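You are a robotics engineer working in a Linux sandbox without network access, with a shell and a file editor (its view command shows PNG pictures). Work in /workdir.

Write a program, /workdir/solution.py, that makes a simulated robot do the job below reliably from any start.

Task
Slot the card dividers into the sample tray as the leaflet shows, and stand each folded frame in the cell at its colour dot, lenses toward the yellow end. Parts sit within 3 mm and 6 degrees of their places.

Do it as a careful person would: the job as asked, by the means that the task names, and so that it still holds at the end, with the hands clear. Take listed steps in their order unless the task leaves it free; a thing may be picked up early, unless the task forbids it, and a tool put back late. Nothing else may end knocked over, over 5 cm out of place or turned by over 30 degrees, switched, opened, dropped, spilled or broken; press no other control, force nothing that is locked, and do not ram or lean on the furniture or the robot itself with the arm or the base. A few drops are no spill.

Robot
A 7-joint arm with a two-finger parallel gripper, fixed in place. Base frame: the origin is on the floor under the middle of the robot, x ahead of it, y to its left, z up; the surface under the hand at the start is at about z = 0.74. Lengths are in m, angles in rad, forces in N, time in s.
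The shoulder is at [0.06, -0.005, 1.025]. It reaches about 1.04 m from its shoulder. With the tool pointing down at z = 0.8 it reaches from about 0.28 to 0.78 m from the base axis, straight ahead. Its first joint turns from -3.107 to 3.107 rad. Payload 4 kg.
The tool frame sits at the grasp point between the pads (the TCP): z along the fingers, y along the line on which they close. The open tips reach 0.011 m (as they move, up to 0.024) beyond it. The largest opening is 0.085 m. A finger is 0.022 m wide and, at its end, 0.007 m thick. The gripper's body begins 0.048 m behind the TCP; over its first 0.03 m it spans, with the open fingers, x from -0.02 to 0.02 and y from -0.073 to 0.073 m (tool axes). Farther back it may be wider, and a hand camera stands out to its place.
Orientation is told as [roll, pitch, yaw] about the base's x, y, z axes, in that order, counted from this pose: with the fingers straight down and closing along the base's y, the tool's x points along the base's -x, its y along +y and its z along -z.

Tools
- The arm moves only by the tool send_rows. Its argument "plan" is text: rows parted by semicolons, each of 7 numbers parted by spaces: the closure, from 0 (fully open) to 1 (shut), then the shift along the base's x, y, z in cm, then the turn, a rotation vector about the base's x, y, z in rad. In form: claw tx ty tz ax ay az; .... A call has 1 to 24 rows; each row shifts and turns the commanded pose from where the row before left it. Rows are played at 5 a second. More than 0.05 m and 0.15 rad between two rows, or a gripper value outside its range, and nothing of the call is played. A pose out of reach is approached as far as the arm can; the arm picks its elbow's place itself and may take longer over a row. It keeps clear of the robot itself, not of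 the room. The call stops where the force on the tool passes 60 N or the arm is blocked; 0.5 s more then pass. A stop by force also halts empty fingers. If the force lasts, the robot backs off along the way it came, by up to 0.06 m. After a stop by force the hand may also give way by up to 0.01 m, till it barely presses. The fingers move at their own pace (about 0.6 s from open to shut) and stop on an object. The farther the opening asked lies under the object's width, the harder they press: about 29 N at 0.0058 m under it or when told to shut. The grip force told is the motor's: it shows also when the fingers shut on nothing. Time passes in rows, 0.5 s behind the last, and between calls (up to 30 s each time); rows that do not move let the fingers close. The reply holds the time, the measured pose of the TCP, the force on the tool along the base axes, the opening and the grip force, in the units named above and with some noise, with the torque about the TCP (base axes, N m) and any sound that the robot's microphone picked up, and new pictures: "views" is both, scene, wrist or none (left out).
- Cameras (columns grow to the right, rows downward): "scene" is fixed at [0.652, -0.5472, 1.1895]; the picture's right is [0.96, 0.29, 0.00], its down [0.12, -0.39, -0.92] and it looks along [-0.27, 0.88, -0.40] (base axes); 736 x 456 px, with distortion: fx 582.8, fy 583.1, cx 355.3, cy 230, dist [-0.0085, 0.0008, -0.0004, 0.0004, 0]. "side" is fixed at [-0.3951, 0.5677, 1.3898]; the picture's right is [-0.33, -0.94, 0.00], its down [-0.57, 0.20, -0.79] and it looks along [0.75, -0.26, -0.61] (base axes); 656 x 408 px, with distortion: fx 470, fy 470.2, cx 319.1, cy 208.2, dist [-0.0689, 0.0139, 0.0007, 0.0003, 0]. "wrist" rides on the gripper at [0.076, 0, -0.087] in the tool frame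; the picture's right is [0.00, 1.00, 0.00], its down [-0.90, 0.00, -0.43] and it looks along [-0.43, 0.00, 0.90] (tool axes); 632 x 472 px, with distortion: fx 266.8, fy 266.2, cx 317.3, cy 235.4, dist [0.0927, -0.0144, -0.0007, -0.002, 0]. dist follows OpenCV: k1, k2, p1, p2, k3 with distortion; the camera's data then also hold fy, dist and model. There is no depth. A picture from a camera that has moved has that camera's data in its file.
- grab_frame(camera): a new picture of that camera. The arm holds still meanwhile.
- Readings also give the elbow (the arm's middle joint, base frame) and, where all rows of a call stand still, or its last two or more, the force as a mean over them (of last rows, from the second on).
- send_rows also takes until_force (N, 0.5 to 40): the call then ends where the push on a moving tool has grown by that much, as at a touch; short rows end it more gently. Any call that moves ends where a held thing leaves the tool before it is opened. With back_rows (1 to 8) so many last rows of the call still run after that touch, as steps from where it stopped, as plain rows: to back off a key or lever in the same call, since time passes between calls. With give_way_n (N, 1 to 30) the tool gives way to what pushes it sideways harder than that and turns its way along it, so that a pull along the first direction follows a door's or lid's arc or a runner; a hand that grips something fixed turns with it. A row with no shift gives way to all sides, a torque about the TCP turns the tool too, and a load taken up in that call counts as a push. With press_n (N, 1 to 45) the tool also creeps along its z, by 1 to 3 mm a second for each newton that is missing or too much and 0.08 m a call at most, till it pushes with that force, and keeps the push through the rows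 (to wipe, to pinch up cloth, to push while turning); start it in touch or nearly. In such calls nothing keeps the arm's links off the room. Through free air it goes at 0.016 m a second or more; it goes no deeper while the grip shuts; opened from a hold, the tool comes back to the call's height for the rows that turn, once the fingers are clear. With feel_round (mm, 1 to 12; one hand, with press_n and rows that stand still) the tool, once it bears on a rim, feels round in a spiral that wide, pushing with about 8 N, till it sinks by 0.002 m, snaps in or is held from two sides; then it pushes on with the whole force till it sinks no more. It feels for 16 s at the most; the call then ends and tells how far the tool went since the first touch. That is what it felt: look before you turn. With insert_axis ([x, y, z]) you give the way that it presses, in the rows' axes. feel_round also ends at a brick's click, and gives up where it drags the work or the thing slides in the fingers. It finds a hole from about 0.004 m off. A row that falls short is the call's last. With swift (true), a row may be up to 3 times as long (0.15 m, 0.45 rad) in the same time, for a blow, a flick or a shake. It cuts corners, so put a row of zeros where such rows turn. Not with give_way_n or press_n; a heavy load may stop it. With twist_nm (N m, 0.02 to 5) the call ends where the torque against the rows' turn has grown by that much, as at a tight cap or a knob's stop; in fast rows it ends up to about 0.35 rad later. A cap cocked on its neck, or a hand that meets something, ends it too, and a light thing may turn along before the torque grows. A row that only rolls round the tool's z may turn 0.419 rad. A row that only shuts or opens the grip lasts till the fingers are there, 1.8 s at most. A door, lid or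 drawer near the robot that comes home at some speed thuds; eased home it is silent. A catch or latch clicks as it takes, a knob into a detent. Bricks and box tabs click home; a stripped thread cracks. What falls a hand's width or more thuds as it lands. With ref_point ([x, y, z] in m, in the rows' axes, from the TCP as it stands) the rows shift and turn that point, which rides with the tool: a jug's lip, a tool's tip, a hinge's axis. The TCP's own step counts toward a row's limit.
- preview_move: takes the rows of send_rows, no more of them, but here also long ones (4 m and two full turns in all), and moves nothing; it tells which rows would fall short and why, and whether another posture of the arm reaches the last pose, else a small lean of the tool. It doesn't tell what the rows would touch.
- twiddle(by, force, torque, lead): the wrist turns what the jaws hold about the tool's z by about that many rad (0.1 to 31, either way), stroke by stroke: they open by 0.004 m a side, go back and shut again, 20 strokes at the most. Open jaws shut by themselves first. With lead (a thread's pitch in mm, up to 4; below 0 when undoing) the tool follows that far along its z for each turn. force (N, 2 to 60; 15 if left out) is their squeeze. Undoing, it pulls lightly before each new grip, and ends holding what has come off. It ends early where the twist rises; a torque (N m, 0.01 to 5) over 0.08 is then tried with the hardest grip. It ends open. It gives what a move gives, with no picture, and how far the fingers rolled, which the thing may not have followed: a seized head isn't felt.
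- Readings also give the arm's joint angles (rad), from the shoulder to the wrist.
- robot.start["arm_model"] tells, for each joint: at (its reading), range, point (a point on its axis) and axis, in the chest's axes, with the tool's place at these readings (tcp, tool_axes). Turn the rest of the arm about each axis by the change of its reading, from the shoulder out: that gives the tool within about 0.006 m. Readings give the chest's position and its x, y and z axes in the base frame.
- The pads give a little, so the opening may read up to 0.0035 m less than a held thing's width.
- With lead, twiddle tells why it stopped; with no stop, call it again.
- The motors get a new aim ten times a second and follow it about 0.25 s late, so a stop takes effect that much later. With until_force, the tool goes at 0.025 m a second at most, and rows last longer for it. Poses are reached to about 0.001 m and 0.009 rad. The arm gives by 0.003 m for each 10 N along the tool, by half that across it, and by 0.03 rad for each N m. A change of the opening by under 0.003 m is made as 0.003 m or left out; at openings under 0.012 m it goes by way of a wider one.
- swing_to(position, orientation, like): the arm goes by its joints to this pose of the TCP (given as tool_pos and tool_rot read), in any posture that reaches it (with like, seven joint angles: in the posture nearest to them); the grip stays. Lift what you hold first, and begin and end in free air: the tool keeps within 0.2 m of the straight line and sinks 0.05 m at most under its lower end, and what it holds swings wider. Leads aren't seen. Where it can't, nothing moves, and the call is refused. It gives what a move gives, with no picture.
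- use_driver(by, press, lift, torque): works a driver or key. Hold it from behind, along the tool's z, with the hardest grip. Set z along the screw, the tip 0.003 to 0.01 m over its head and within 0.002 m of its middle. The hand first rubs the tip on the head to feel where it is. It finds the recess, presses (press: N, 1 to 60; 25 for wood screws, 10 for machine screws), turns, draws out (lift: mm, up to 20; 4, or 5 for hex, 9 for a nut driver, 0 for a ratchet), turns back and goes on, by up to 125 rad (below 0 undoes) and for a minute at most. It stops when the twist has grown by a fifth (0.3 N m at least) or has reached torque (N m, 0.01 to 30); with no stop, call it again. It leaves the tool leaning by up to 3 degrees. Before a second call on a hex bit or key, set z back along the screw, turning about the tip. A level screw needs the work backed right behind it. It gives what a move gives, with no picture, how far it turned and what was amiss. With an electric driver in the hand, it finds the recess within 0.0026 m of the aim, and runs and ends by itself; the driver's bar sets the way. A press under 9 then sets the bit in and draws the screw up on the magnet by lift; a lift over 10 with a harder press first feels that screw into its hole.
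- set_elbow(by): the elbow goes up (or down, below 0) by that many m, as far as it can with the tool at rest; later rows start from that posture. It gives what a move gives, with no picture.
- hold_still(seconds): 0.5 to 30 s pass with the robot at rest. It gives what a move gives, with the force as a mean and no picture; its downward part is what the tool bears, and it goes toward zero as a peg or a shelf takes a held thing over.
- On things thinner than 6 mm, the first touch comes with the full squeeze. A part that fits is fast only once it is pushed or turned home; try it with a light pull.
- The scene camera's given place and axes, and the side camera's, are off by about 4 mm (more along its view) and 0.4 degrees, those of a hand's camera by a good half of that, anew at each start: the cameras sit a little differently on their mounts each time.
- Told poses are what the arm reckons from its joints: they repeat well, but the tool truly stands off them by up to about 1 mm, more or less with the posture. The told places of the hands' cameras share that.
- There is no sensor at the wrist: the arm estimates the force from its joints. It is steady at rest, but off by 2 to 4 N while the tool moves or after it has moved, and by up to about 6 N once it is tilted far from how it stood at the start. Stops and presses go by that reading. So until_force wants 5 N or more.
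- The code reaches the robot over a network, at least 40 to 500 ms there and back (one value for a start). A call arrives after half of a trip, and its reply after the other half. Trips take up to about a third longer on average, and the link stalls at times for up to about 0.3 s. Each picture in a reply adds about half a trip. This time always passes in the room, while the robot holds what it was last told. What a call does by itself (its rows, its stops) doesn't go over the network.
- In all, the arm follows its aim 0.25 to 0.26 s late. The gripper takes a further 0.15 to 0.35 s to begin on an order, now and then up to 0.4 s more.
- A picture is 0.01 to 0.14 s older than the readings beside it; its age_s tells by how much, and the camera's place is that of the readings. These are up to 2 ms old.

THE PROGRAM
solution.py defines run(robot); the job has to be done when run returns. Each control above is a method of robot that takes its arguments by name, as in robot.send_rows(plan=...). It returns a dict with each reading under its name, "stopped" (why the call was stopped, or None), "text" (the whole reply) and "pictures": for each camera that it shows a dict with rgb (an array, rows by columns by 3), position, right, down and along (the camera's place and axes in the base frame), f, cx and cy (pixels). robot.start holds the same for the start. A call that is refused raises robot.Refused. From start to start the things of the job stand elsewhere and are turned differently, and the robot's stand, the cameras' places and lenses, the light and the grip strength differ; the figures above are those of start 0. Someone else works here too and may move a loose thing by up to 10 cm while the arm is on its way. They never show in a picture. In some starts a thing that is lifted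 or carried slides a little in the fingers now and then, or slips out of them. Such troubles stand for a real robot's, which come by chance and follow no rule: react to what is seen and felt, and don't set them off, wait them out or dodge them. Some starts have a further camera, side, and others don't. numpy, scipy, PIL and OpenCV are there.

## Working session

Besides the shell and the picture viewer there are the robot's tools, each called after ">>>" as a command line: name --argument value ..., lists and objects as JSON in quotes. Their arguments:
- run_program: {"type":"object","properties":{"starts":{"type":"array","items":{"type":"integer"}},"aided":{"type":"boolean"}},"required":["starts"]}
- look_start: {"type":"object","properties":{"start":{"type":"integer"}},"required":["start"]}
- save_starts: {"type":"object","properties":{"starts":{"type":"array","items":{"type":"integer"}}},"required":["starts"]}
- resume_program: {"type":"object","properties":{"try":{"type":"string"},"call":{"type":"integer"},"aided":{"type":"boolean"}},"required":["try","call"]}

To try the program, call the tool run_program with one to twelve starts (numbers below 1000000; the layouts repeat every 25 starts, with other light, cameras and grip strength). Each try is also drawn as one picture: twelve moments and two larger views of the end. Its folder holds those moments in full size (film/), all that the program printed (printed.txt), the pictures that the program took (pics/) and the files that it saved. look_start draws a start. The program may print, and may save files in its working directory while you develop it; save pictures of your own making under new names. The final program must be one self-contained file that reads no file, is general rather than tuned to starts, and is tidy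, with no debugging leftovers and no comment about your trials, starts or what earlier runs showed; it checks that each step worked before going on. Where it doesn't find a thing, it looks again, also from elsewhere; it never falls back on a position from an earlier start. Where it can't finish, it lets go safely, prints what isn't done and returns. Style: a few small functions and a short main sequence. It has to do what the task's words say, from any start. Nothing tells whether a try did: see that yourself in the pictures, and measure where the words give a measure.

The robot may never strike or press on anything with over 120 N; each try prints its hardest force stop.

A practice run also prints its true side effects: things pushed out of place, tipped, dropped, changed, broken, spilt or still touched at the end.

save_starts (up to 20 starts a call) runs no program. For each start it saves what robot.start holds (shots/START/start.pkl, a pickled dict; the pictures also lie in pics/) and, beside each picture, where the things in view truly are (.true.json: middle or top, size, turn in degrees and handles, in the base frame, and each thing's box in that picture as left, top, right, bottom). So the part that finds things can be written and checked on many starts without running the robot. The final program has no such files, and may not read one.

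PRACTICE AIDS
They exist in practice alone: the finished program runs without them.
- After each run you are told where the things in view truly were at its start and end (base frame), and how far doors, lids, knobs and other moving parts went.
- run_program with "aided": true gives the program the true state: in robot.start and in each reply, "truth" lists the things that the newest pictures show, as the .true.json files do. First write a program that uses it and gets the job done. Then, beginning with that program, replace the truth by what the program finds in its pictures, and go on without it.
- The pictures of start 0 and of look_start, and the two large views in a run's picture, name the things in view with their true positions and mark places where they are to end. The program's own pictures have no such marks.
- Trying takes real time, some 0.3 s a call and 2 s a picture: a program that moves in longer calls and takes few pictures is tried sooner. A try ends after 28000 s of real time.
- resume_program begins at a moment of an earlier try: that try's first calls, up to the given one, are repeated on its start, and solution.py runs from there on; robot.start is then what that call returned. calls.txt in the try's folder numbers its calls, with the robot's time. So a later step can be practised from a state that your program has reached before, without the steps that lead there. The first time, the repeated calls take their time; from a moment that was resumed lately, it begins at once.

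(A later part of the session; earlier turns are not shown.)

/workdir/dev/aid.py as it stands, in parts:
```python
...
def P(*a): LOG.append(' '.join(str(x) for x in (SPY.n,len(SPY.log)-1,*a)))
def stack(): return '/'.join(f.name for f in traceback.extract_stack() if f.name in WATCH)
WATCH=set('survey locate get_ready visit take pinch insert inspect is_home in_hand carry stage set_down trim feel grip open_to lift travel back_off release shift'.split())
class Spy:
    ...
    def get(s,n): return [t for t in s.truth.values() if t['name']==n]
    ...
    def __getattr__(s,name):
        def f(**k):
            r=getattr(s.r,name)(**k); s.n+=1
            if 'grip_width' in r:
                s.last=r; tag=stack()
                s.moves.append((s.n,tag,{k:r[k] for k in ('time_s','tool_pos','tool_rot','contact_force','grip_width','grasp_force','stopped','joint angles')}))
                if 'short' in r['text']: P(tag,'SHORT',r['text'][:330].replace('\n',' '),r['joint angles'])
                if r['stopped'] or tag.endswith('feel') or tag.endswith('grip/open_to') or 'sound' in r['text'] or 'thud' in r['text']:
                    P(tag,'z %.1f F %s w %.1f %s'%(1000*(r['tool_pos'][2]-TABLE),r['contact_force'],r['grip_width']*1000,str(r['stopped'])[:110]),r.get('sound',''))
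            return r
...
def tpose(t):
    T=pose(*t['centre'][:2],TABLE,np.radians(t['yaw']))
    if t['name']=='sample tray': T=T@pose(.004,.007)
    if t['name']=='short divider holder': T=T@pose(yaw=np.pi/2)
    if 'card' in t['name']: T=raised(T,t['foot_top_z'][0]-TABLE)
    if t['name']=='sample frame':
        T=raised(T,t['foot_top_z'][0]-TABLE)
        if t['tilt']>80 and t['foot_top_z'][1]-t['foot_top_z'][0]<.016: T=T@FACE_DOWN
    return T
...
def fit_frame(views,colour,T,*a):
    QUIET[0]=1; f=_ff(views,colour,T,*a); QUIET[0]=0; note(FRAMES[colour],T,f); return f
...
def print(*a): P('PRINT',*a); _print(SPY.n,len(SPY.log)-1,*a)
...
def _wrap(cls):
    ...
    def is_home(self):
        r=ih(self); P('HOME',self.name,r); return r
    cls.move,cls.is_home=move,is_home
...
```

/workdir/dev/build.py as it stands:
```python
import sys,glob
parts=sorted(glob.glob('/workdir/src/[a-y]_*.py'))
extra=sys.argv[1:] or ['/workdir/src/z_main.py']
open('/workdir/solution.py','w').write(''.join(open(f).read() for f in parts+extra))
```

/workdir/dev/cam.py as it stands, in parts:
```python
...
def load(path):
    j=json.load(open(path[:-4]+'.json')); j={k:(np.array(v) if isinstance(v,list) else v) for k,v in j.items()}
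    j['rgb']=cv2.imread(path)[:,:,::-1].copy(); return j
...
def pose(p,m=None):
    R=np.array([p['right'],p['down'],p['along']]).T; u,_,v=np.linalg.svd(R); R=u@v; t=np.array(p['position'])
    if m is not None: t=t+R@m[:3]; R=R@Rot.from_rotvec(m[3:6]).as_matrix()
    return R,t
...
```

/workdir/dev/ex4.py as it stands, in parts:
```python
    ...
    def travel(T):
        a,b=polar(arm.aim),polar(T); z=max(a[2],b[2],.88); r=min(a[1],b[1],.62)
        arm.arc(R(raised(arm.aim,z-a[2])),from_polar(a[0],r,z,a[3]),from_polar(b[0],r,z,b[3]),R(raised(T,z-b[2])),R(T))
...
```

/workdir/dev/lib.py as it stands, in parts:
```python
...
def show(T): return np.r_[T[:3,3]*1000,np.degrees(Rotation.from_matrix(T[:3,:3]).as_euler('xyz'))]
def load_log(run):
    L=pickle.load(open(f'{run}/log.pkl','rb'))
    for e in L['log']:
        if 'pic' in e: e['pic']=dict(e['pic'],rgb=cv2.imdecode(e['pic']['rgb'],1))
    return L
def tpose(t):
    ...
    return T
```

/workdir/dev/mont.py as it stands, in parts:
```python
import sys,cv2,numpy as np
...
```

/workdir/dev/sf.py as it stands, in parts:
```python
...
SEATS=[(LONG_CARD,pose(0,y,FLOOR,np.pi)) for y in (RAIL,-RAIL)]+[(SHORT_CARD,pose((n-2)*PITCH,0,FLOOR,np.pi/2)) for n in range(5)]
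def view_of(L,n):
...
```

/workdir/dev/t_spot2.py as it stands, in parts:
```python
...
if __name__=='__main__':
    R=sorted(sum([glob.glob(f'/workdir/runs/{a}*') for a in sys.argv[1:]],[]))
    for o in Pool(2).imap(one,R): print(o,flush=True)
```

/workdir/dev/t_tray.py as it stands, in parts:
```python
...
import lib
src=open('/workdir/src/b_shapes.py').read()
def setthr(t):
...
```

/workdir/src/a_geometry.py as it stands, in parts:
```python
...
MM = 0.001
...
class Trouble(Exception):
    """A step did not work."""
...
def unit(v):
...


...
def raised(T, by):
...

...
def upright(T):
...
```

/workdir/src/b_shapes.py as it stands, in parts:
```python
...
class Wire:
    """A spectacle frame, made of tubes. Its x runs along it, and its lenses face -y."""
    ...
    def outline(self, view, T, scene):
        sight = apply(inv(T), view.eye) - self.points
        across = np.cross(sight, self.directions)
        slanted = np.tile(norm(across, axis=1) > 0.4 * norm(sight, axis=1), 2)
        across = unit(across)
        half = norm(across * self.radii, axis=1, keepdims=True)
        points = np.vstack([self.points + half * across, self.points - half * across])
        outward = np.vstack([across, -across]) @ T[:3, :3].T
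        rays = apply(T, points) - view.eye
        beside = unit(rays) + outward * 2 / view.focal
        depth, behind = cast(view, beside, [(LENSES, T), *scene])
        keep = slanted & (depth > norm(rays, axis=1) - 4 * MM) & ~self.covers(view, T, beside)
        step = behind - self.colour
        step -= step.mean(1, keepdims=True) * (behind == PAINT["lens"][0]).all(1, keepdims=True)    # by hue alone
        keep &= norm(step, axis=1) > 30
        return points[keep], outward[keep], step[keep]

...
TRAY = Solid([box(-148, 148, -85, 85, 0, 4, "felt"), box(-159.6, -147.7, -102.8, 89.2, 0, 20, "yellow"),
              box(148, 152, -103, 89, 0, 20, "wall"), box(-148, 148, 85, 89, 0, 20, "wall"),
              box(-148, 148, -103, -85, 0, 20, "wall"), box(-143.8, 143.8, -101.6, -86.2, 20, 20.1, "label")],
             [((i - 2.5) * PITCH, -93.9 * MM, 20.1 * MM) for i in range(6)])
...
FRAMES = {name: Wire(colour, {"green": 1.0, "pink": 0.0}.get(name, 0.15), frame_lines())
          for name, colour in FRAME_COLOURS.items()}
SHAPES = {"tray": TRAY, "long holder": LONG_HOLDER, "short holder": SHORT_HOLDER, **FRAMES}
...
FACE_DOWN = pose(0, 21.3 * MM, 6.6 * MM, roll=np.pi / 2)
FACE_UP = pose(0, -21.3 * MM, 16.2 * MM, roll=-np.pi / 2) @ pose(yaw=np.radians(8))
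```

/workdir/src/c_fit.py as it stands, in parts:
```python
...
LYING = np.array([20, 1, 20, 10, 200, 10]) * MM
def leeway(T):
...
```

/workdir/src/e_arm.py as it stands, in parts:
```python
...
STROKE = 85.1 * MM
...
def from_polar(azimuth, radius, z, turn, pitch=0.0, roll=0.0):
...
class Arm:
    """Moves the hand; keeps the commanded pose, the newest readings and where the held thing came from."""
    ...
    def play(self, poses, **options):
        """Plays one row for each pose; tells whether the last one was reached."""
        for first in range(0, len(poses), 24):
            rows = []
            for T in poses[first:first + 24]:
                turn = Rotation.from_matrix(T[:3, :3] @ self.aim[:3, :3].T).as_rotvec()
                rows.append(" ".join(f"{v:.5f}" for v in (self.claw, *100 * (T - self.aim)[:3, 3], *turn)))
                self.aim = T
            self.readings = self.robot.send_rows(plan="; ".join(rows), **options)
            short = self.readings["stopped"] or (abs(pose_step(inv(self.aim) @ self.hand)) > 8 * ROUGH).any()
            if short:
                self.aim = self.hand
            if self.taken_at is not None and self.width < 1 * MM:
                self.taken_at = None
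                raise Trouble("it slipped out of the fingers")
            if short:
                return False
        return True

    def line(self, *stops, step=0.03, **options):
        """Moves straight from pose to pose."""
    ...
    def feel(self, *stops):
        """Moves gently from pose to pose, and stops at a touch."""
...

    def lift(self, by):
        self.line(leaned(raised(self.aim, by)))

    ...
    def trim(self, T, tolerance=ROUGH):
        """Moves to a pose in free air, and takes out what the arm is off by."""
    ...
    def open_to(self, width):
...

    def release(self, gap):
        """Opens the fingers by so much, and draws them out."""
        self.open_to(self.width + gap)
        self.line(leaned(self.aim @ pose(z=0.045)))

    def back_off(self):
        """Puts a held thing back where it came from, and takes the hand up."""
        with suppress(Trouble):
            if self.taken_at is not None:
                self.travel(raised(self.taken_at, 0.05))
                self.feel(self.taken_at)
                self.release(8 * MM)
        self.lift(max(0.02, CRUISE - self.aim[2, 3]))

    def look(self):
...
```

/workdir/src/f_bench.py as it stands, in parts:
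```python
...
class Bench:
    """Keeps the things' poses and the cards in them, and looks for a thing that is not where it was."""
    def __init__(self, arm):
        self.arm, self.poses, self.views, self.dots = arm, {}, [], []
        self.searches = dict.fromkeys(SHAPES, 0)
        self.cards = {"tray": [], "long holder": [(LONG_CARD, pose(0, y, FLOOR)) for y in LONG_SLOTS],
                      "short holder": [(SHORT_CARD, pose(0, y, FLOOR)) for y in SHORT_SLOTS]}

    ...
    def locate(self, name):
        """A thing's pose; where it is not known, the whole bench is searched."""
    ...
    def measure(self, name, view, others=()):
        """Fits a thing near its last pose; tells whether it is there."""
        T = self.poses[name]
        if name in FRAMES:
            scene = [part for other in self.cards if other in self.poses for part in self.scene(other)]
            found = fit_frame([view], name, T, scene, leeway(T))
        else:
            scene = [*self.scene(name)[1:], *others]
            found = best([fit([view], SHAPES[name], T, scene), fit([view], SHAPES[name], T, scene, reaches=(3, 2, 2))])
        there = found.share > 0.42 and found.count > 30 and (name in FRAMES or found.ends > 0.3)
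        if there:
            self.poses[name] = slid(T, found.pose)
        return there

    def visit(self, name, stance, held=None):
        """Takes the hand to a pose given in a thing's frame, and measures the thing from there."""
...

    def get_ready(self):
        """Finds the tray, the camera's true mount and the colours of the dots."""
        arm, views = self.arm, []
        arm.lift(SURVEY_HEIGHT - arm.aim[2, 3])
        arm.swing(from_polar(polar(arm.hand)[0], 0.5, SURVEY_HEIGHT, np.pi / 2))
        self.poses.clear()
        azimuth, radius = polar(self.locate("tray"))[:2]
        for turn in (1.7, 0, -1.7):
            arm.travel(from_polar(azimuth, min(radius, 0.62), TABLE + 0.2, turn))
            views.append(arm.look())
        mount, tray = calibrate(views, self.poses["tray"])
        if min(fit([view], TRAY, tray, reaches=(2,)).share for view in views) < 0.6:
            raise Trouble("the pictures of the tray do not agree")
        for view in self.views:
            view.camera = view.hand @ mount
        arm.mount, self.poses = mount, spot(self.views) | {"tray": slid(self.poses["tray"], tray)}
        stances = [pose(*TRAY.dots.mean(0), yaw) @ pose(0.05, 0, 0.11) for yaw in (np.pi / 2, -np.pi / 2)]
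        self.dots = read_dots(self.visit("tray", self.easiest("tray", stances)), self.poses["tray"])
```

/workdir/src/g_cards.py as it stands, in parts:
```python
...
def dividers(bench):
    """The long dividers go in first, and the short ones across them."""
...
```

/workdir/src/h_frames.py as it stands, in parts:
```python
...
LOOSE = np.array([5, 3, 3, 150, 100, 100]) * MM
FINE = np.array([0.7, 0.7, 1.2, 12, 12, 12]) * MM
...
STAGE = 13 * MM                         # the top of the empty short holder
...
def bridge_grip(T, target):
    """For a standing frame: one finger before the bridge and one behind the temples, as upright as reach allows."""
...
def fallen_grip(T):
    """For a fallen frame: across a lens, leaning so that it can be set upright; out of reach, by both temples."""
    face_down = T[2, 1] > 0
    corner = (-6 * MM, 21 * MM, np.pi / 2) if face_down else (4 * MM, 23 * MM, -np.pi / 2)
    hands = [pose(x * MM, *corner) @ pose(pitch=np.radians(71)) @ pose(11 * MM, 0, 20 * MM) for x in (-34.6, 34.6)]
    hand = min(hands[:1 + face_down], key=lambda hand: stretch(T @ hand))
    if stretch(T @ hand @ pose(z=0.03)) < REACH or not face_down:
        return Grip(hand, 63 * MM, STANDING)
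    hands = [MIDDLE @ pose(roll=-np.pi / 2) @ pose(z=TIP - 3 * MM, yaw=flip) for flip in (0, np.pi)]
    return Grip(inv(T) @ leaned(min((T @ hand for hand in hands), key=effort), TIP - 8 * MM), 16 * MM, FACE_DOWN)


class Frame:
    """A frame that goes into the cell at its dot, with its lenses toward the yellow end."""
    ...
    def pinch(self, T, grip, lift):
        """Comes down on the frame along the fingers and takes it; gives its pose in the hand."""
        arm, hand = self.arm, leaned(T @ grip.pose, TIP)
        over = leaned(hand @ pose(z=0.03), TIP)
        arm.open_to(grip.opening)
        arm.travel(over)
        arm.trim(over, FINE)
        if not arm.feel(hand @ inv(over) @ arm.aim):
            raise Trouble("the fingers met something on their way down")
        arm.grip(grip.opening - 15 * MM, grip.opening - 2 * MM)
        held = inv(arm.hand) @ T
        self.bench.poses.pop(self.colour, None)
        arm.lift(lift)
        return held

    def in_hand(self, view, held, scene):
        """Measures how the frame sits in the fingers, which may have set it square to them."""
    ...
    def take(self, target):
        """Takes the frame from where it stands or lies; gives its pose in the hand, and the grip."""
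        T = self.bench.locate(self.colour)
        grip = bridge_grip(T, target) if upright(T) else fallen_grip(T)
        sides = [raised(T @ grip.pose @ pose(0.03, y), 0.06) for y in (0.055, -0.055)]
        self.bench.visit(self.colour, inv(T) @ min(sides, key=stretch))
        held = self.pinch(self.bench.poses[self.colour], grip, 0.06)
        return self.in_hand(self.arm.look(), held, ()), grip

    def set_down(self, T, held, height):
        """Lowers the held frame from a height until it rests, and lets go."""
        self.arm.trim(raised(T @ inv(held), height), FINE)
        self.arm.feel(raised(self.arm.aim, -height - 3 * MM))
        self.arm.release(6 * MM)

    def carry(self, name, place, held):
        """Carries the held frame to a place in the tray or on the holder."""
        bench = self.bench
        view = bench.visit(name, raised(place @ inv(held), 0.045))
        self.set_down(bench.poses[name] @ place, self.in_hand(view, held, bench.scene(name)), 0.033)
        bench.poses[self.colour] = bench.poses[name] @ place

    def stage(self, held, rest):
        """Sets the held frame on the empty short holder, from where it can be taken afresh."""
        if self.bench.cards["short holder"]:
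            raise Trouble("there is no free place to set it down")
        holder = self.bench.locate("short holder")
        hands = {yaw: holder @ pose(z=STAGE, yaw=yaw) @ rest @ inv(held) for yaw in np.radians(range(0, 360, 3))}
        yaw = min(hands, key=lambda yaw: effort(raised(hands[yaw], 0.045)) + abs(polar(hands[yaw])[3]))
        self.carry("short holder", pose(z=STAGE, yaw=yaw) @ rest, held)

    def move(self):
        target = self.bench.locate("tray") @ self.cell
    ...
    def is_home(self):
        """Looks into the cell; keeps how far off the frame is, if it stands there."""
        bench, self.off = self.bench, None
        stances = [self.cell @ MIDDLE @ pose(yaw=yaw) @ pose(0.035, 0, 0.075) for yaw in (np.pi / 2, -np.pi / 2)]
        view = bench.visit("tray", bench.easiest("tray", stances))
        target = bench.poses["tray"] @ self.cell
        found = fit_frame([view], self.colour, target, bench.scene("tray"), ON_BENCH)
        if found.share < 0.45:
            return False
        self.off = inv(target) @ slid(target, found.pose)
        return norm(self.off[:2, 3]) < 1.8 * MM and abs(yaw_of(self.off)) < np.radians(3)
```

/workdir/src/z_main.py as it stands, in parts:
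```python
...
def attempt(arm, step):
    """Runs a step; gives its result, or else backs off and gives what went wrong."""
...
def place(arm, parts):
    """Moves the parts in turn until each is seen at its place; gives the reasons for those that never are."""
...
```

View /workdir/v/m.jpg

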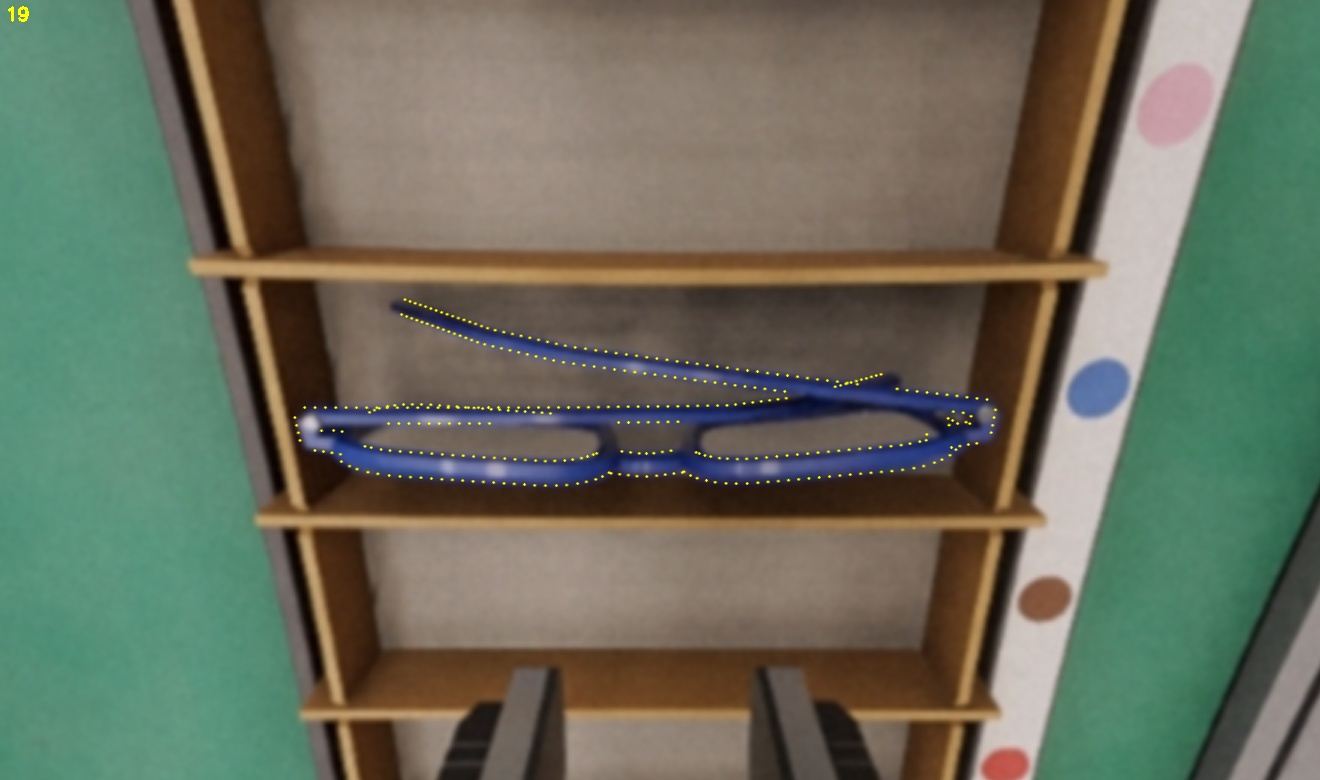

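```bash
cd /workdir/dev; cat > t_lens.py <<'E'
from sf import *
import lib
from multiprocessing import Pool
src=open('/workdir/src/b_shapes.py').read()
def patch_src(a,b):
    assert a in src
    ns=dict(vars(lib)); exec(src.replace(a,b),ns); Wire.outline=ns['Wire'].outline
cases=[]
for run in sorted(sum([glob.glob(f'/workdir/runs/{a}*') for a in sys.argv[1:]],[])):
    L=load_log(run)
    for n,e in enumerate(L['log']):
        top=None
        for f in e.get('fits',[]):
            if f[0] in FRAMES and 'get_ready' not in e['tag'] and 'locate' not in e['tag'] and f[3]>(top[3] if top else .3): top=f
        if top:
            tr=[f[2] for f in e['fits'] if f[0]=='tray']
            sc=[(TRAY,tr[0])]+[(c,tr[0]@p) for c,p in SEATS] if tr else []
            kind='lying' if not upright(top[2]) else 'home' if 'is_home' in e['tag'] else 'carry' if 'carry' in e['tag'] else 'stand' if 'visit' in e['tag'] else 'lift'
            t=min([t for t in e['truth'] if t['name']=='sample frame'],key=lambda t:norm(t['centre']-top[2][:3,3]))
            cases.append((kind,run[-11:],n,top[0],view_of(L,n),top[1],tpose(t),sc))
def one(i):
    cv2.setNumThreads(1)
    kind,run,n,c,v,T0,T,sc=cases[i]
    f=fit_frame([v],c,T0,sc,LOOSE if kind in('carry','lift') else leeway(T0))
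    return [f.share,f.ends,*show(inv(T)@f.pose)[[0,1,5]]]
for thr in ('0.4','0.2'):
    patch_src('> 0.4 * norm(sight','> %s * norm(sight'%thr)
    with Pool(2) as p: R=np.array(p.map(one,range(len(cases))))
    for k in ('stand','lift','carry','home'):
        r=R[[c[0]==k for c in cases]]; print(thr,k,len(r),'share',np.percentile(r[:,0],(0,10,50)),'ends',np.percentile(r[:,1],(0,10,50)),'rms',np.sqrt((r[:,2:]**2).mean(0)),'max',abs(r[:,2:]).max(0))
    print([(c[2],r.round(1).tolist()) for c,r in zip(cases,R) if '015' in c[1] and c[0]=='home'])
E
export OMP_NUM_THREADS=1; time python3 t_lens.py 012 015
```

```text
0.4 stand 27 share [0.64 0.71 0.87] ends [0.29 0.55 0.8 ] rms [0.67 0.79 0.35] max [1.92 1.72 0.83]
0.4 lift 27 share [0.82 0.89 0.96] ends [0.33 0.5  0.67] rms [0.81 0.86 0.36] max [1.99 3.54 0.85]
0.4 carry 28 share [0.67 0.77 0.85] ends [0.33 0.42 0.67] rms [1.3  0.52 0.31] max [3.3  1.07 0.74]
0.4 home 50 share [0.66 0.72 0.79] ends [0.15 0.27 0.7 ] rms [0.92 0.73 0.39] max [2.37 1.54 0.97]
[(19, [0.9, 0.2, -2.4, -0.2, 0.3])]
0.2 stand 27 share [0.62 0.7  0.86] ends [0.54 0.62 0.79] rms [0.67 0.77 0.35] max [1.84 1.72 0.87]
0.2 lift 27 share [0.83 0.89 0.95] ends [0.31 0.41 0.75] rms [0.83 0.85 0.35] max [1.97 3.45 0.74]
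0.2 carry 28 share [0.67 0.78 0.84] ends [0.33 0.44 0.63] rms [1.14 0.52 0.32] max [2.87 1.07 0.74]
0.2 home 50 share [0.66 0.72 0.79] ends [0.47 0.54 0.71] rms [0.89 0.71 0.39] max [1.93 1.53 0.98]
[(19, [0.9, 0.5, -1.9, -0.3, 0.3])]
real	0m44.706s
user	1m21.269s
sys	0m0.822s
```

```bash
cd /workdir; sed -i 's/> 0.4 \* norm(sight/> 0.2 * norm(sight/' src/b_shapes.py; sed -i 's/(-6 \* MM, 21 \* MM, np.pi \/ 2)/(-6 * MM, 19.5 * MM, np.pi \/ 2)/; s/pose(0.035, 0, 0.075)/pose(0.025, 0, 0.075)/' src/h_frames.py; cat > dev/x_right.py <<'E'

def _run(robot):
    arm = Arm(robot); bench = Bench(arm)
    bench.cards = {"tray": [(d.card, d.seat) for d in dividers(bench)], "long holder": [], "short holder": []}
    arm.claw = 1 - arm.width / STROKE
    arm.travel(from_polar(0.3, 0.55, 0.95, 0))
    bench.get_ready()
    print({p.name: r for p, r in place(arm, [Frame(bench, c, i) for i, c in enumerate(bench.dots)]).items()})
E
python3 dev/build.py src/z_main.py dev/aid.py dev/x_right.py
```

```text
(no output)
```

>>> resume_program --try "013_start15" --call 327 --aided true

```text
start 15: the program ran to its end; ended at 2467 s after 838 calls; force stops 0; side effects: none; picture: runs/016_start15/film.png
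truly, at the start (base frame, m): sample tray middle [0.459, 0.345, 0.75], turned -46.0 degrees; long card divider middle [0.269, 0.252, 0.758], turned -49.0 degrees; long card divider middle [0.298, 0.277, 0.758], turned -49.0 degrees; short card divider middle [0.223, 0.667, 0.758], turned 26.0 degrees; short card divider middle [0.239, 0.635, 0.758], turned 26.0 degrees; short card divider middle [0.255, 0.602, 0.758], turned 26.0 degrees; short card divider middle [0.27, 0.57, 0.758], turned 26.0 degrees; short card divider middle [0.286, 0.537, 0.758], turned 26.0 degrees; sample frame middle [0.621, 0.241, 0.761], turned 40.0 degrees; sample frame middle [0.517, 0.117, 0.761], turned -147.0 degrees; sample frame middle [0.808, 0.116, 0.761], turned 90.0 degrees; sample frame middle [0.667, 0.003, 0.761], turned -73.0 degrees; sample frame middle [0.688, 0.357, 0.761], turned 104.0 degrees; sample frame middle [0.576, 0.064, 0.761], turned -142.0 degrees; steel test ball middle [0.146, 0.425, 0.752], turned -77.0 degrees; odds tin middle [0.146, 0.425, 0.749], turned -77.0 degrees
truly, at the end (base frame, m): sample tray middle [0.459, 0.345, 0.75], turned -46.0 degrees; long card divider middle [0.519, 0.399, 0.758], turned 134.0 degrees; long card divider middle [0.413, 0.295, 0.758], turned 134.0 degrees; short card divider middle [0.535, 0.276, 0.758], turned 44.0 degrees; short card divider middle [0.501, 0.312, 0.758], turned 44.0 degrees; short card divider middle [0.466, 0.347, 0.758], turned 44.0 degrees; short card divider middle [0.431, 0.382, 0.758], turned 44.0 degrees; short card divider middle [0.397, 0.417, 0.758], turned 44.0 degrees; sample frame middle [0.257, 0.577, 0.782], turned 62.0 degrees; sample frame middle [0.409, 0.405, 0.765],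 turned -134.0 degrees; sample frame middle [0.244, 0.548, 0.76], turned 156.0 degrees; sample frame middle [0.321, 0.679, 0.758], turned 178.0 degrees; sample frame middle [0.18, 0.646, 0.76], turned 69.0 degrees; sample frame middle [0.264, 0.638, 0.769], turned -173.0 degrees; left temple middle [0.422, 0.397, 0.77], turned to 8.0 degrees (shut 8.0, open 90.0); right temple middle [0.41, 0.399, 0.77], turned to 0.0 degrees (shut 0.0, open 90.0)
truly, parts that move: left temple turns from 8 (shut) to 90 (open) degrees: 8 at the start, 8 to 8.4 on the way, 8 at the end; right temple turns from 0 (shut) to 90 (open) degrees: -0 at the start, -0 to 1.2 on the way, 0 at the end; left temple turns from 8 (shut) to 90 (open) degrees: 8.1 at the start, 8.1 to 8.1 on the way, 8.1 at the end; left temple turns from 8 (shut) to 90 (open) degrees: 8 at the start, 8 to 8 on the way, 8 at the end; left temple turns from 8 (shut) to 90 (open) degrees: 8 at the start, 8 to 8 on the way, 8 at the end; left temple turns from 8 (shut) to 90 (open) degrees: 8 at the start, 8 to 8 on the way, 8 at the end; left temple turns from 8 (shut) to 90 (open) degrees: 8 at the start, 8 to 8 on the way, 8 at the end; left temple turns from 8 (shut) to 90 (open) degrees: 8 at the start, 8 to 8 on the way, 8 at the end
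RCH take/locate 4 ['pink']
562 182 SEARCH take/locate 4 ['pink']
581 190 SEARCH take/locate 4 ['pink']
581 190 TROUBLE take/locate the green frame was not found
588 192 TROUBLE take/visit the black frame did not show where it was
592 193 TROUBLE take/locate the brown frame was not found
614 202 SEARCH take/locate 5 ['pink']
633 210 SEARCH take/locate 4 ['pink']
652 218 SEARCH take/locate 4 ['pink']
652 218 TROUBLE take/locate the blue frame was not found
668 221 STAGE pink frame
671 222 TROUBLE stage/carry/set_down/trim the arm did not get there
672 222 TROUBLE back_off/travel the arm did not get there
676 223 TROUBLE take/locate the green frame was not found
688 225 TROUBLE take/visit the black frame did not show where it was
692 226 TROUBLE take/locate the brown frame was not found
696 227 TROUBLE take/locate the blue frame was not found
717 236 SEARCH take/locate 4 ['pink']
728 238 STAGE pink frame
731 239 TROUBLE stage/carry/set_down/trim the arm did not get there
739 240 TROUBLE take/locate the green frame was not found
760 249 SEARCH take/locate 4 ['pink']
779 257 SEARCH take/locate 4 ['pink']
798 265 SEARCH take/locate 4 ['pink']
798 265 TROUBLE take/locate the black frame was not found
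801 266 TROUBLE take/locate the brown frame was not found
805 267 TROUBLE take/locate the blue frame was not found
818 270 STAGE pink frame
832 272 TROUBLE take/visit the pink frame did not show where it was
835 273 TROUBLE take/locate the green frame was not found
838 274 {'black frame': 'the black frame was not found', 'brown frame': 'the brown frame was not found', 'blue frame': 'the blue frame was not found', 'pink frame': 'the pink frame did not show where it was', 'green frame': 'the green frame was not found'}
TILTED sample frame [0.257, 0.577, 0.782] 62.0 83 [0.773, 0.791]
TILTED sample frame [0.244, 0.548, 0.76] 156.0 90 [0.752, 0.768]
TILTED sample frame [0.321, 0.679, 0.758] 178.0 81 [0.733, 0.784]
TILTED sample frame [0.18, 0.646, 0.76] 69.0 83 [0.75, 0.771]
TILTED sample frame [0.264, 0.638, 0.769] -173.0 90 [0.753, 0.785]
again ['black frame', 'red frame', 'brown frame', 'blue frame', 'pink frame', 'green frame', 'black frame', 'red frame', 'brown frame', 'blue frame', 'pink frame', 'green frame', 'black frame', 'brown frame', 'blue frame', 'pink frame', 'green frame', 'black frame', 'brown frame', 'blue frame', 'pink frame', 'green frame', 'black frame', 'brown frame', 'blue frame', 'pink frame', 'green frame'] dots True pics 275 calls 838 time 2466.8
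```

```bash
cd /workdir; grep -v "SPOT\| tray " runs/016_start15/log.txt | awk '$1<230' | cut -c1-330 | head -90
```

```text
22 8 PRINT SEARCH get_ready/locate 8 ['black', 'blue', 'pink', 'brown']
30 12 MOVE black frame
32 13 take/visit black 0.81 0.69 141 d [-0.86  0.21  1.29 -0.91  0.45 -0.02] true -0.4 -0.2 -1.0 yaw 0.0 tilt 90
37 13 take/pinch/feel z 23.2 F [1.3, -1.3, -1.2] w 62.9 None 
38 13 take/pinch/grip/open_to z 23.8 F [1.2, -1.3, -1.2] w 58.8 None 
40 14 take/in_hand black 0.56 0.29 105 d [ 0.89 -1.08 -2.72 -1.02 -1.41  3.66] true -1.4 -7.2 22.9 yaw -3.7 tilt 90
40 14 PRINT STAGE black frame
41 14 stage/carry/visit/travel z 120.8 F [0.6, 0.0, -2.5] w 0.0 stopped in row 14: the held thing left the tool; the commanded pose is now the measured one 
41 14 PRINT TROUBLE stage/carry/visit/travel it slipped out of the fingers
44 15 is_home/is_home black 0.13 0.14 50 d [-9.47  6.16 -0.05  0.   -0.    5.86] true -90.1 80.4 2.6 yaw 60.7 tilt 90
44 15 HOME black frame False
44 15 MOVE red frame
46 16 take/visit red 0.95 0.83 393 d [-0.22  0.12  0.95 -0.02  0.   -0.06] true 1.1 -1.1 -1.0 yaw 0.3 tilt 0
50 16 take/pinch/feel z 46.5 F [1.3, -0.3, -2.3] w 32.8 None 
51 16 take/pinch/grip/open_to z 46.4 F [1.2, -0.3, -2.1] w 23.9 None 
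53 17 take/in_hand red 0.95 0.83 336 d [ 0.82 -0.11  0.41  0.61 -0.57  1.7 ] true 0.7 -0.7 -0.7 yaw -0.4 tilt 1
55 18 carry/in_hand red 0.88 0.69 303 d [-0.05  0.61 -0.6   0.05 -0.49  3.17] true 0.8 -0.7 -0.4 yaw 0.2 tilt 1
57 18 carry/set_down/feel z 50.2 F [2.4, -1.6, -1.5] w 23.9 stopped in row 10: the force on the tool changed by as much as was asked; the commanded pose now lies on the r 
61 19 is_home/is_home red 0.83 0.45 388 d [-1.74  1.07  0.43 -0.04 -0.   -0.13] true 1.8 0.0 -0.4 yaw -0.4 tilt 0
61 19 HOME red frame False
61 19 MOVE brown frame
64 20 take/visit brown 0.76 0.72 297 d [-0.58  0.51 -0.82  0.   -0.12 -0.36] true -0.0 -0.5 -0.5 yaw 0.4 tilt 90
70 20 take/pinch/feel z 31.6 F [0.5, 0.0, 0.3] w 16.4 None 
71 20 take/pinch/grip/open_to z 36.9 F [0.5, 0.1, 4.7] w 6.4 None 
73 21 take/in_hand brown 0.67 0.64 181 d [  0.65  -0.18   2.19 -12.51  -0.51  -0.4 ] true 0.3 -12.5 17.8 yaw 0.6 tilt 77
73 21 take/in_hand brown 0.67 0.65 182 d [ 0.67  3.1   1.79 -6.03 -0.46 -0.4 ] true 0.3 -12.3 17.8 yaw 0.5 tilt 77
73 21 take/in_hand brown 0.67 0.64 182 d [ 0.7   6.42  1.76  0.31 -0.43 -0.42] true 0.3 -12.3 17.8 yaw 0.5 tilt 77
73 21 PRINT STAGE brown frame
76 22 stage/carry/visit shold 0.95 0.95 111 d [ 0.98 -0.24  0.97 -0.01  0.02  0.05] 
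76 22 stage/carry/visit shold 0.95 0.95 111 d [ 0.98 -0.24  0.98 -0.01  0.02  0.05] 
76 22 stage/carry/in_hand brown 0.67 0.62 180 d [-0.79 -0.32  0.24 -1.25  0.04 -1.35] true 1.0 -2.3 -0.1 yaw 1.2 tilt 90
78 22 stage/carry/set_down/feel z 45.4 F [1.4, 1.7, -1.6] w 6.0 stopped in row 10: the force on the tool changed by as much as was asked; the commanded pose now lies on the r 
82 23 take/visit brown 0.63 0.57 273 d [ 1.    0.88  1.31 -0.7  -0.26  0.14] true 0.7 -0.9 -1.4 yaw -0.1 tilt 90
86 23 take/pinch/feel z 38.1 F [-0.1, 1.3, 1.3] w 63.6 None 
87 23 take/pinch/grip/open_to z 36.7 F [0.7, 1.1, -3.0] w 58.8 None 
89 24 take/in_hand brown 0.64 0.67 207 d [-0.3   0.71 -0.44 -0.86  0.03 -0.22] true 1.0 -1.2 -0.6 yaw 0.1 tilt 90
89 24 PRINT STAGE brown frame
92 25 stage/carry/visit shold 0.70 0.82 47 d [-0.64 -1.8  -0.    0.01 -0.01  0.08] 
92 25 stage/carry/visit shold 0.70 0.82 47 d [-0.65 -1.79 -0.    0.01 -0.01  0.08] 
92 25 stage/carry/in_hand brown 0.61 0.53 197 d [-0.15 -0.09  0.04  0.3  -0.09  0.1 ] true 1.3 -1.6 -1.0 yaw -0.3 tilt 1
94 25 stage/carry/set_down/feel z 33.7 F [-0.6, 0.7, -1.3] w 58.8 stopped in row 10: the force on the tool changed by as much as was asked; the commanded pose now lies on the r 
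99 26 take/visit brown 0.06 0.12 25 d [ 0.9  -4.25 -0.01  0.    0.   -1.38] true 0.6 76.4 5.6 yaw -11.7 tilt 89
99 26 PRINT TROUBLE take/visit the brown frame did not show where it was
102 27 is_home/is_home brown 0.10 0.23 35 d [ 9.81 -1.76  0.01 -0.    0.    0.42] true -10.7 -47.1 -0.0 yaw -0.9 tilt 0
102 27 HOME brown frame False
102 27 MOVE blue frame
104 28 take/visit blue 0.69 0.70 304 d [-0.25  0.83  1.05 -0.45 -0.01  0.42] true -0.9 -0.8 0.5 yaw -0.4 tilt 90
109 28 take/pinch/feel z 23.2 F [1.2, 1.7, -2.9] w 62.4 None 
110 28 take/pinch/grip/open_to z 23.4 F [1.4, 2.4, -3.2] w 58.8 None 
112 29 take/in_hand blue 0.65 0.64 232 d [-0.7   0.92  0.44 -0.69 -0.29  0.5 ] true 0.3 -1.6 -0.3 yaw -0.6 tilt 90
112 29 PRINT STAGE blue frame
113 29 stage/carry/visit/travel z 120.6 F [-0.3, -0.1, -2.1] w 36.0 stopped in row 8: the held thing left the tool; the commanded pose is now the measured one 
113 29 PRINT TROUBLE stage/carry/visit/travel the arm did not get there
114 29 PRINT TROUBLE back_off/travel it slipped out of the fingers
117 30 is_home/is_home blue 0.11 0.12 49 d [ 2.93 -8.7  -0.1   0.    0.    0.89] true -5.0 -90.0 0.1 yaw -1.4 tilt 0
117 30 HOME blue frame False
117 30 MOVE pink frame
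120 31 take/visit pink 0.57 0.64 209 d [-0.74  1.11  0.13  0.    0.45  0.03] true -0.4 -1.1 -1.3 yaw -0.0 tilt 90
124 31 take/pinch/feel z 32.7 F [-0.4, 0.5, -1.1] w 16.0 None 
125 31 take/pinch/grip/open_to z 34.6 F [0.2, 1.4, 0.7] w 6.4 None 
127 32 take/in_hand pink 0.29 0.26 63 d [ 0.54 -6.88 -1.13 13.76  0.85  2.5 ] true -4.8 -48.8 15.4 yaw -3.3 tilt 90
127 32 take/in_hand pink 0.27 0.25 60 d [ 0.52 -5.67 -1.68 16.25  0.74  2.61] true -4.8 -48.5 15.1 yaw -3.3 tilt 90
127 32 take/in_hand pink 0.28 0.26 61 d [ 0.46 -4.31 -2.18 18.82  0.61  2.84] true -4.9 -48.3 14.9 yaw -3.5 tilt 90
127 32 PRINT STAGE pink frame
128 32 stage/carry/visit/travel z 116.0 F [0.0, 0.5, -1.5] w 0.0 stopped in row 1: the held thing left the tool; the commanded pose is now the measured one 
128 32 PRINT TROUBLE stage/carry/visit/travel it slipped out of the fingers
132 33 is_home/is_home pink 0.08 0.13 35 d [ 2.49  1.58  0.11 -0.   -0.   -5.19] true 10.1 -149.5 -0.1 yaw 4.7 tilt 0
132 33 HOME pink frame False
132 33 MOVE green frame
135 34 take/visit green 0.61 0.61 263 d [ 0.05  1.14  1.74 -0.83 -2.04  0.26] true 1.1 -1.1 -1.0 yaw -0.3 tilt 90
139 34 take/pinch/feel z 23.4 F [-0.2, 1.5, -2.6] w 62.9 None 
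140 34 take/pinch/grip/open_to z 23.7 F [-0.3, 1.5, -2.5] w 59.6 None 
142 35 take/in_hand green 0.52 0.41 173 d [ 0.    0.76 -0.36 -0.27  0.28 -0.67] true 1.7 -1.7 -0.1 yaw 0.7 tilt 90
142 35 PRINT STAGE green frame
145 36 stage/carry/visit shold 0.71 0.82 50 d [ 0.11  0.14  0.    0.01 -0.   -0.04] 
145 36 stage/carry/visit shold 0.70 0.80 49 d [ 0.1   0.1   0.    0.01 -0.   -0.01] 
145 36 stage/carry/in_hand green 0.48 0.38 163 d [ 0.05  0.22  0.21  1.85  0.35 -0.02] true 1.2 -0.8 -0.0 yaw 0.0 tilt 0
147 36 stage/carry/set_down/feel z 42.8 F [-2.1, -1.2, 0.3] w 59.6 stopped in row 8: the force on the tool changed by as much as was asked; the commanded pose now lies on the ro 
152 37 take/visit green 0.16 0.17 62 d [-1.99 -6.51  0.06  0.01  0.01 -1.11] true 6.7 -30.7 -0.1 yaw 23.0 tilt 90
152 37 PRINT TROUBLE take/visit the green frame did not show where it was
155 38 is_home/is_home green 0.10 0.05 46 d [-0.66 -9.08  0.01  0.    0.    0.97] true -167.1 42.7 2.6 yaw 51.6 tilt 90
155 38 HOME green frame False
155 38 MOVE black frame
173 46 PRINT SEARCH take/locate 6 ['black', 'blue', 'pink']
175 47 take/visit black 0.89 0.83 152 d [-0.34  0.91  0.07  0.66 -0.05 -0.05] true -0.6 -0.9 -0.7 yaw 0.1 tilt 90
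180 47 take/pinch/feel z 32.4 F [0.9, 0.7, -3.5] w 16.0 None 
181 47 take/pinch/grip/open_to z 32.3 F [1.1, 0.9, -3.6] w 6.0 None 
183 48 take/in_hand black 0.74 0.67 76 d [ 0.19 -0.35 -0.67 -1.99 -1.16  0.25] true -1.3 0.1 -0.3 yaw -0.2 tilt 91
183 48 PRINT STAGE black frame
185 49 stage/carry/visit shold 0.96 1.00 111 d [ 0.54  1.38  0.96 -0.    0.03 -0.08] 
```

```bash
cd /workdir; python3 - <<'E'
import pickle
L=pickle.load(open('runs/016_start15/log.pkl','rb'))
print({m[2]['stopped'][18:] for m in L['moves'] if m[2]['stopped']})
for m in L['moves']:
    if 88<m[0]<99 or 668<m[0]<673: print(m[0],m[1],m[2]['tool_pos'],m[2]['tool_rot'],m[2]['contact_force'],m[2]['grip_width'],m[2]['joint angles'])
E
grep "^67[01] " runs/016_start15/log.txt | cut -c1-500
```

```text
{" the force on the tool changed by as much as was asked; the commanded pose now lies on the row's line, as far along as the tool got", 'the held thing left the tool; the commanded pose is now the measured one', ' the held thing left the tool; the commanded pose is now the measured one', "the force on the tool changed by as much as was asked; the commanded pose now lies on the row's line, as far along as the tool got", 'the arm was blocked; the commanded pose is now the measured one'}
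90 stage/carry/visit/travel [0.2187, 0.5926, 0.86] [0.011, 1.082, -1.826] [-0.9, -0.3, -1.4] 0.0588 [1.161, 0.82, -0.202, 2.213, -0.079, -0.97, 0.183]
91 stage/carry/visit/travel [0.2191, 0.5946, 0.8145] [0.007, 1.222, -1.829] [-0.1, 0.1, -2.4] 0.0588 [1.168, 1.073, -0.183, 2.213, -0.009, -1.358, 0.173]
93 stage/carry/set_down/trim [0.2194, 0.5922, 0.8018] [0.024, 1.227, -1.813] [-1.8, -1.9, -1.1] 0.0588 [1.171, 1.115, -0.176, 2.206, -0.003, -1.396, 0.176]
94 stage/carry/set_down/feel [0.2196, 0.5932, 0.7737] [0.03, 1.216, -1.81] [-0.6, 0.7, -1.3] 0.0588 [1.175, 1.187, -0.169, 2.171, 0.003, -1.422, 0.18]
95 stage/carry/set_down/release/open_to [0.2196, 0.5932, 0.7738] [0.011, 1.217, -1.826] [-0.5, 0.9, 0.1] 0.0652 [1.171, 1.187, -0.171, 2.171, 0.007, -1.422, 0.175]
96 stage/carry/set_down/release [0.208, 0.5523, 0.7894] [0.009, 1.22, -1.827] [0.1, 1.2, -1.5] 0.0652 [1.168, 1.18, -0.175, 2.314, 0.009, -1.56, 0.18]
97 take/visit/travel [0.2103, 0.5483, 0.8596] [0.0, 0.01, 2.862] [0.6, 1.4, -2.4] 0.0652 [1.59, 0.817, 0.539, 1.326, -0.421, 1.11, -1.285]
98 take/visit/travel [0.2104, 0.5483, 0.8596] [-0.002, 0.01, 2.862] [0.6, 1.3, -2.4] 0.0652 [1.588, 0.817, 0.539, 1.326, -0.421, 1.11, -1.283]
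669 stage/carry/visit/travel [0.2658, 0.5947, 0.8322] [0.003, 0.042, -1.914] [1.0, 2.6, 2.7] 0.006 [1.107, 0.942, -0.293, 1.103, 0.272, 1.091, -0.173]
671 stage/carry/set_down/trim [0.2668, 0.5949, 0.8301] [-0.016, 0.049, -1.916] [0.9, 1.1, 16.5] 0.006 [1.091, 0.944, -0.304, 1.11, 0.264, 1.075, -0.162]
672 back_off/travel [0.7219, 0.3589, 0.808] [0.138, 0.059, -1.455] [0.3, 1.0, -1.6] 0.006 [0.41, 1.257, -0.41, 0.496, 0.407, 1.278, 1.075]
670 222 stage/carry/visit shold 0.88 0.96 105 d [ 0.24 -0.14  1.05  0.01  0.03  0.02] 
670 222 stage/carry/visit shold 0.88 0.96 105 d [ 0.24 -0.14  1.05  0.01  0.03  0.02] 
670 222 stage/carry/in_hand pink 0.52 0.48 142 d [ 0.85  0.26  0.29 -1.38  0.07 -0.41] true -0.7 -1.6 -1.3 yaw 0.6 tilt 90
671 222 PRINT TROUBLE stage/carry/set_down/trim the arm did not get there
```

```bash
cd /workdir; cat > dev/ed.py <<'E'
class Ed:
    def __init__(s,p): s.p='/workdir/'+p; s.s=open(s.p).read()
    def __enter__(s): return s
    def __exit__(s,t,*a):
        if t is None: open(s.p,'w').write(s.s)
    def __call__(s,a,b):
        assert s.s.count(a)==1,(a,s.s.count(a)); s.s=s.s.replace(a,b)
    def span(s,a,z,b):
        i=s.s.index(a); j=s.s.index(z,i) if z else len(s.s); s.s=s.s[:i]+b+s.s[j:]
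E
cd dev; python3 - <<'E'
from ed import Ed
with Ed('src/e_arm.py') as r:
    r('''            if self.taken_at is not None and self.width < 1 * MM:
''','''            if self.taken_at is not None and (self.width < 1 * MM or "left the tool" in str(short)):
''')
    r('''    def lift(self, by):''','''    def touch(self, T):
        """Moves gently to a pose where the fingers, or what they hold, may just bear on something."""
        if not self.feel(pose(*4 * MM * unit((self.aim - T)[:3, 3])) @ T):
            raise Trouble("something was in the way")
        self.line(T)

    def lift(self, by):''')
    r('''    def release(self, gap):
        """Opens the fingers by so much, and draws them out."""
        self.open_to(self.width + gap)''','''    def release(self):
        """Opens the fingers a little, and draws them out."""
        self.open_to(self.width + 5 * MM)''')
    r("self.release(8 * MM)","self.release()")
with Ed('src/b_shapes.py') as r:
    r("FACE_UP = ","TOPPLED = pose(0, -27 * MM) @ FACE_DOWN     # from where it stood\nFACE_UP = ")
with Ed('src/f_bench.py') as r:
    r('''            found = fit_frame([view], name, T, scene, leeway(T))
''','''            found = fit_frame([view], name, T, scene, leeway(T))
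            if found.share < 0.42 and upright(T):
                T = T @ TOPPLED
                found = fit_frame([view], name, T, scene, LYING)
''')
with Ed('src/h_frames.py') as r:
    r.span("    corner = (-6","    hand = min(hands[:1",'''    corner = (-7 * MM, 21 * MM, np.pi / 2) if face_down else (4 * MM, 23 * MM, -np.pi / 2)
    hands = [pose(x * MM, *corner) @ pose(pitch=np.radians(75)) @ pose(11 * MM, 0, 18.3 * MM) for x in (-34.6, 34.6)]
''')
    r('''        if not arm.feel(hand @ inv(over) @ arm.aim):
            raise Trouble("the fingers met something on their way down")
''','''        arm.touch(hand @ inv(over) @ arm.aim)
''')
    r.span("        T = self.bench.locate(self.colour)\n","    def set_down",'''        bench = self.bench
        for _ in range(2):
            T = bench.locate(self.colour)
            grip = bridge_grip(T, target) if upright(T) else fallen_grip(T)
            sides = [raised(T @ grip.pose @ pose(0.03, y), 0.06) for y in (0.055, -0.055)]
            bench.visit(self.colour, inv(T) @ min(sides, key=stretch))
            if upright(bench.poses[self.colour]) == upright(T):
                break
        held = self.pinch(bench.poses[self.colour], grip, 0.06)
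        bench.staged.discard(self.colour)
        return self.in_hand(self.arm.look(), held, ()), grip

''')
    r.span('        """Lowers the held frame from','    def carry','''        """Lowers the held frame from a height until it rests, and lets go; held by a lens, it lands rims first."""
        lean = pose(roll=np.radians(3) * (abs(held[1, 0]) > 0.5))
        self.arm.trim(raised(T @ lean @ inv(held), height), FINE)
        self.arm.touch(raised(self.arm.aim, -height - 1 * MM))
        self.arm.release()

''')
    r('''        if self.bench.cards["short holder"]:
''','''        if self.bench.cards["short holder"] or self.bench.staged:
''')
    r('''        self.carry("short holder", pose(z=STAGE, yaw=yaw) @ rest, held)
''','''        self.carry("short holder", pose(z=STAGE, yaw=yaw) @ rest, held)
        self.bench.staged.add(self.colour)
''')
with Ed('src/f_bench.py') as r:
    r("self.searches = dict.fromkeys(SHAPES, 0)","self.searches, self.staged = dict.fromkeys(SHAPES, 0), set()")
with Ed('dev/aid.py') as r:
    r("tag.endswith('feel') or","tag.endswith('feel') or tag.endswith('touch') or")
    r("trim feel grip","trim touch feel grip")
    r("if r['stopped'] or tag.endswith('feel') or","if r['stopped'] or tag.endswith('insert/feel') or")
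    r("        r=ih(self); P('HOME'","        r=ih(self); P('HOME'")
E
cd ..; cat > dev/x_right.py <<'E'

def _run(robot):
    arm = Arm(robot); bench = Bench(arm)
    bench.cards = {"tray": [(d.card, d.seat) for d in dividers(bench)], "long holder": [], "short holder": []}
    arm.claw = 1 - arm.width / STROKE
    arm.travel(from_polar(0.3, 0.55, 0.95, 0))
    bench.get_ready()
    for c in ("black", "red", "brown", "blue", "pink", "green"):
        f = Frame(bench, c, list(FRAMES).index(c))
        print(c, attempt(arm, f.move), attempt(arm, f.is_home))
E
python3 dev/build.py src/z_main.py dev/aid.py dev/x_right.py
```

```text
(no output)
```

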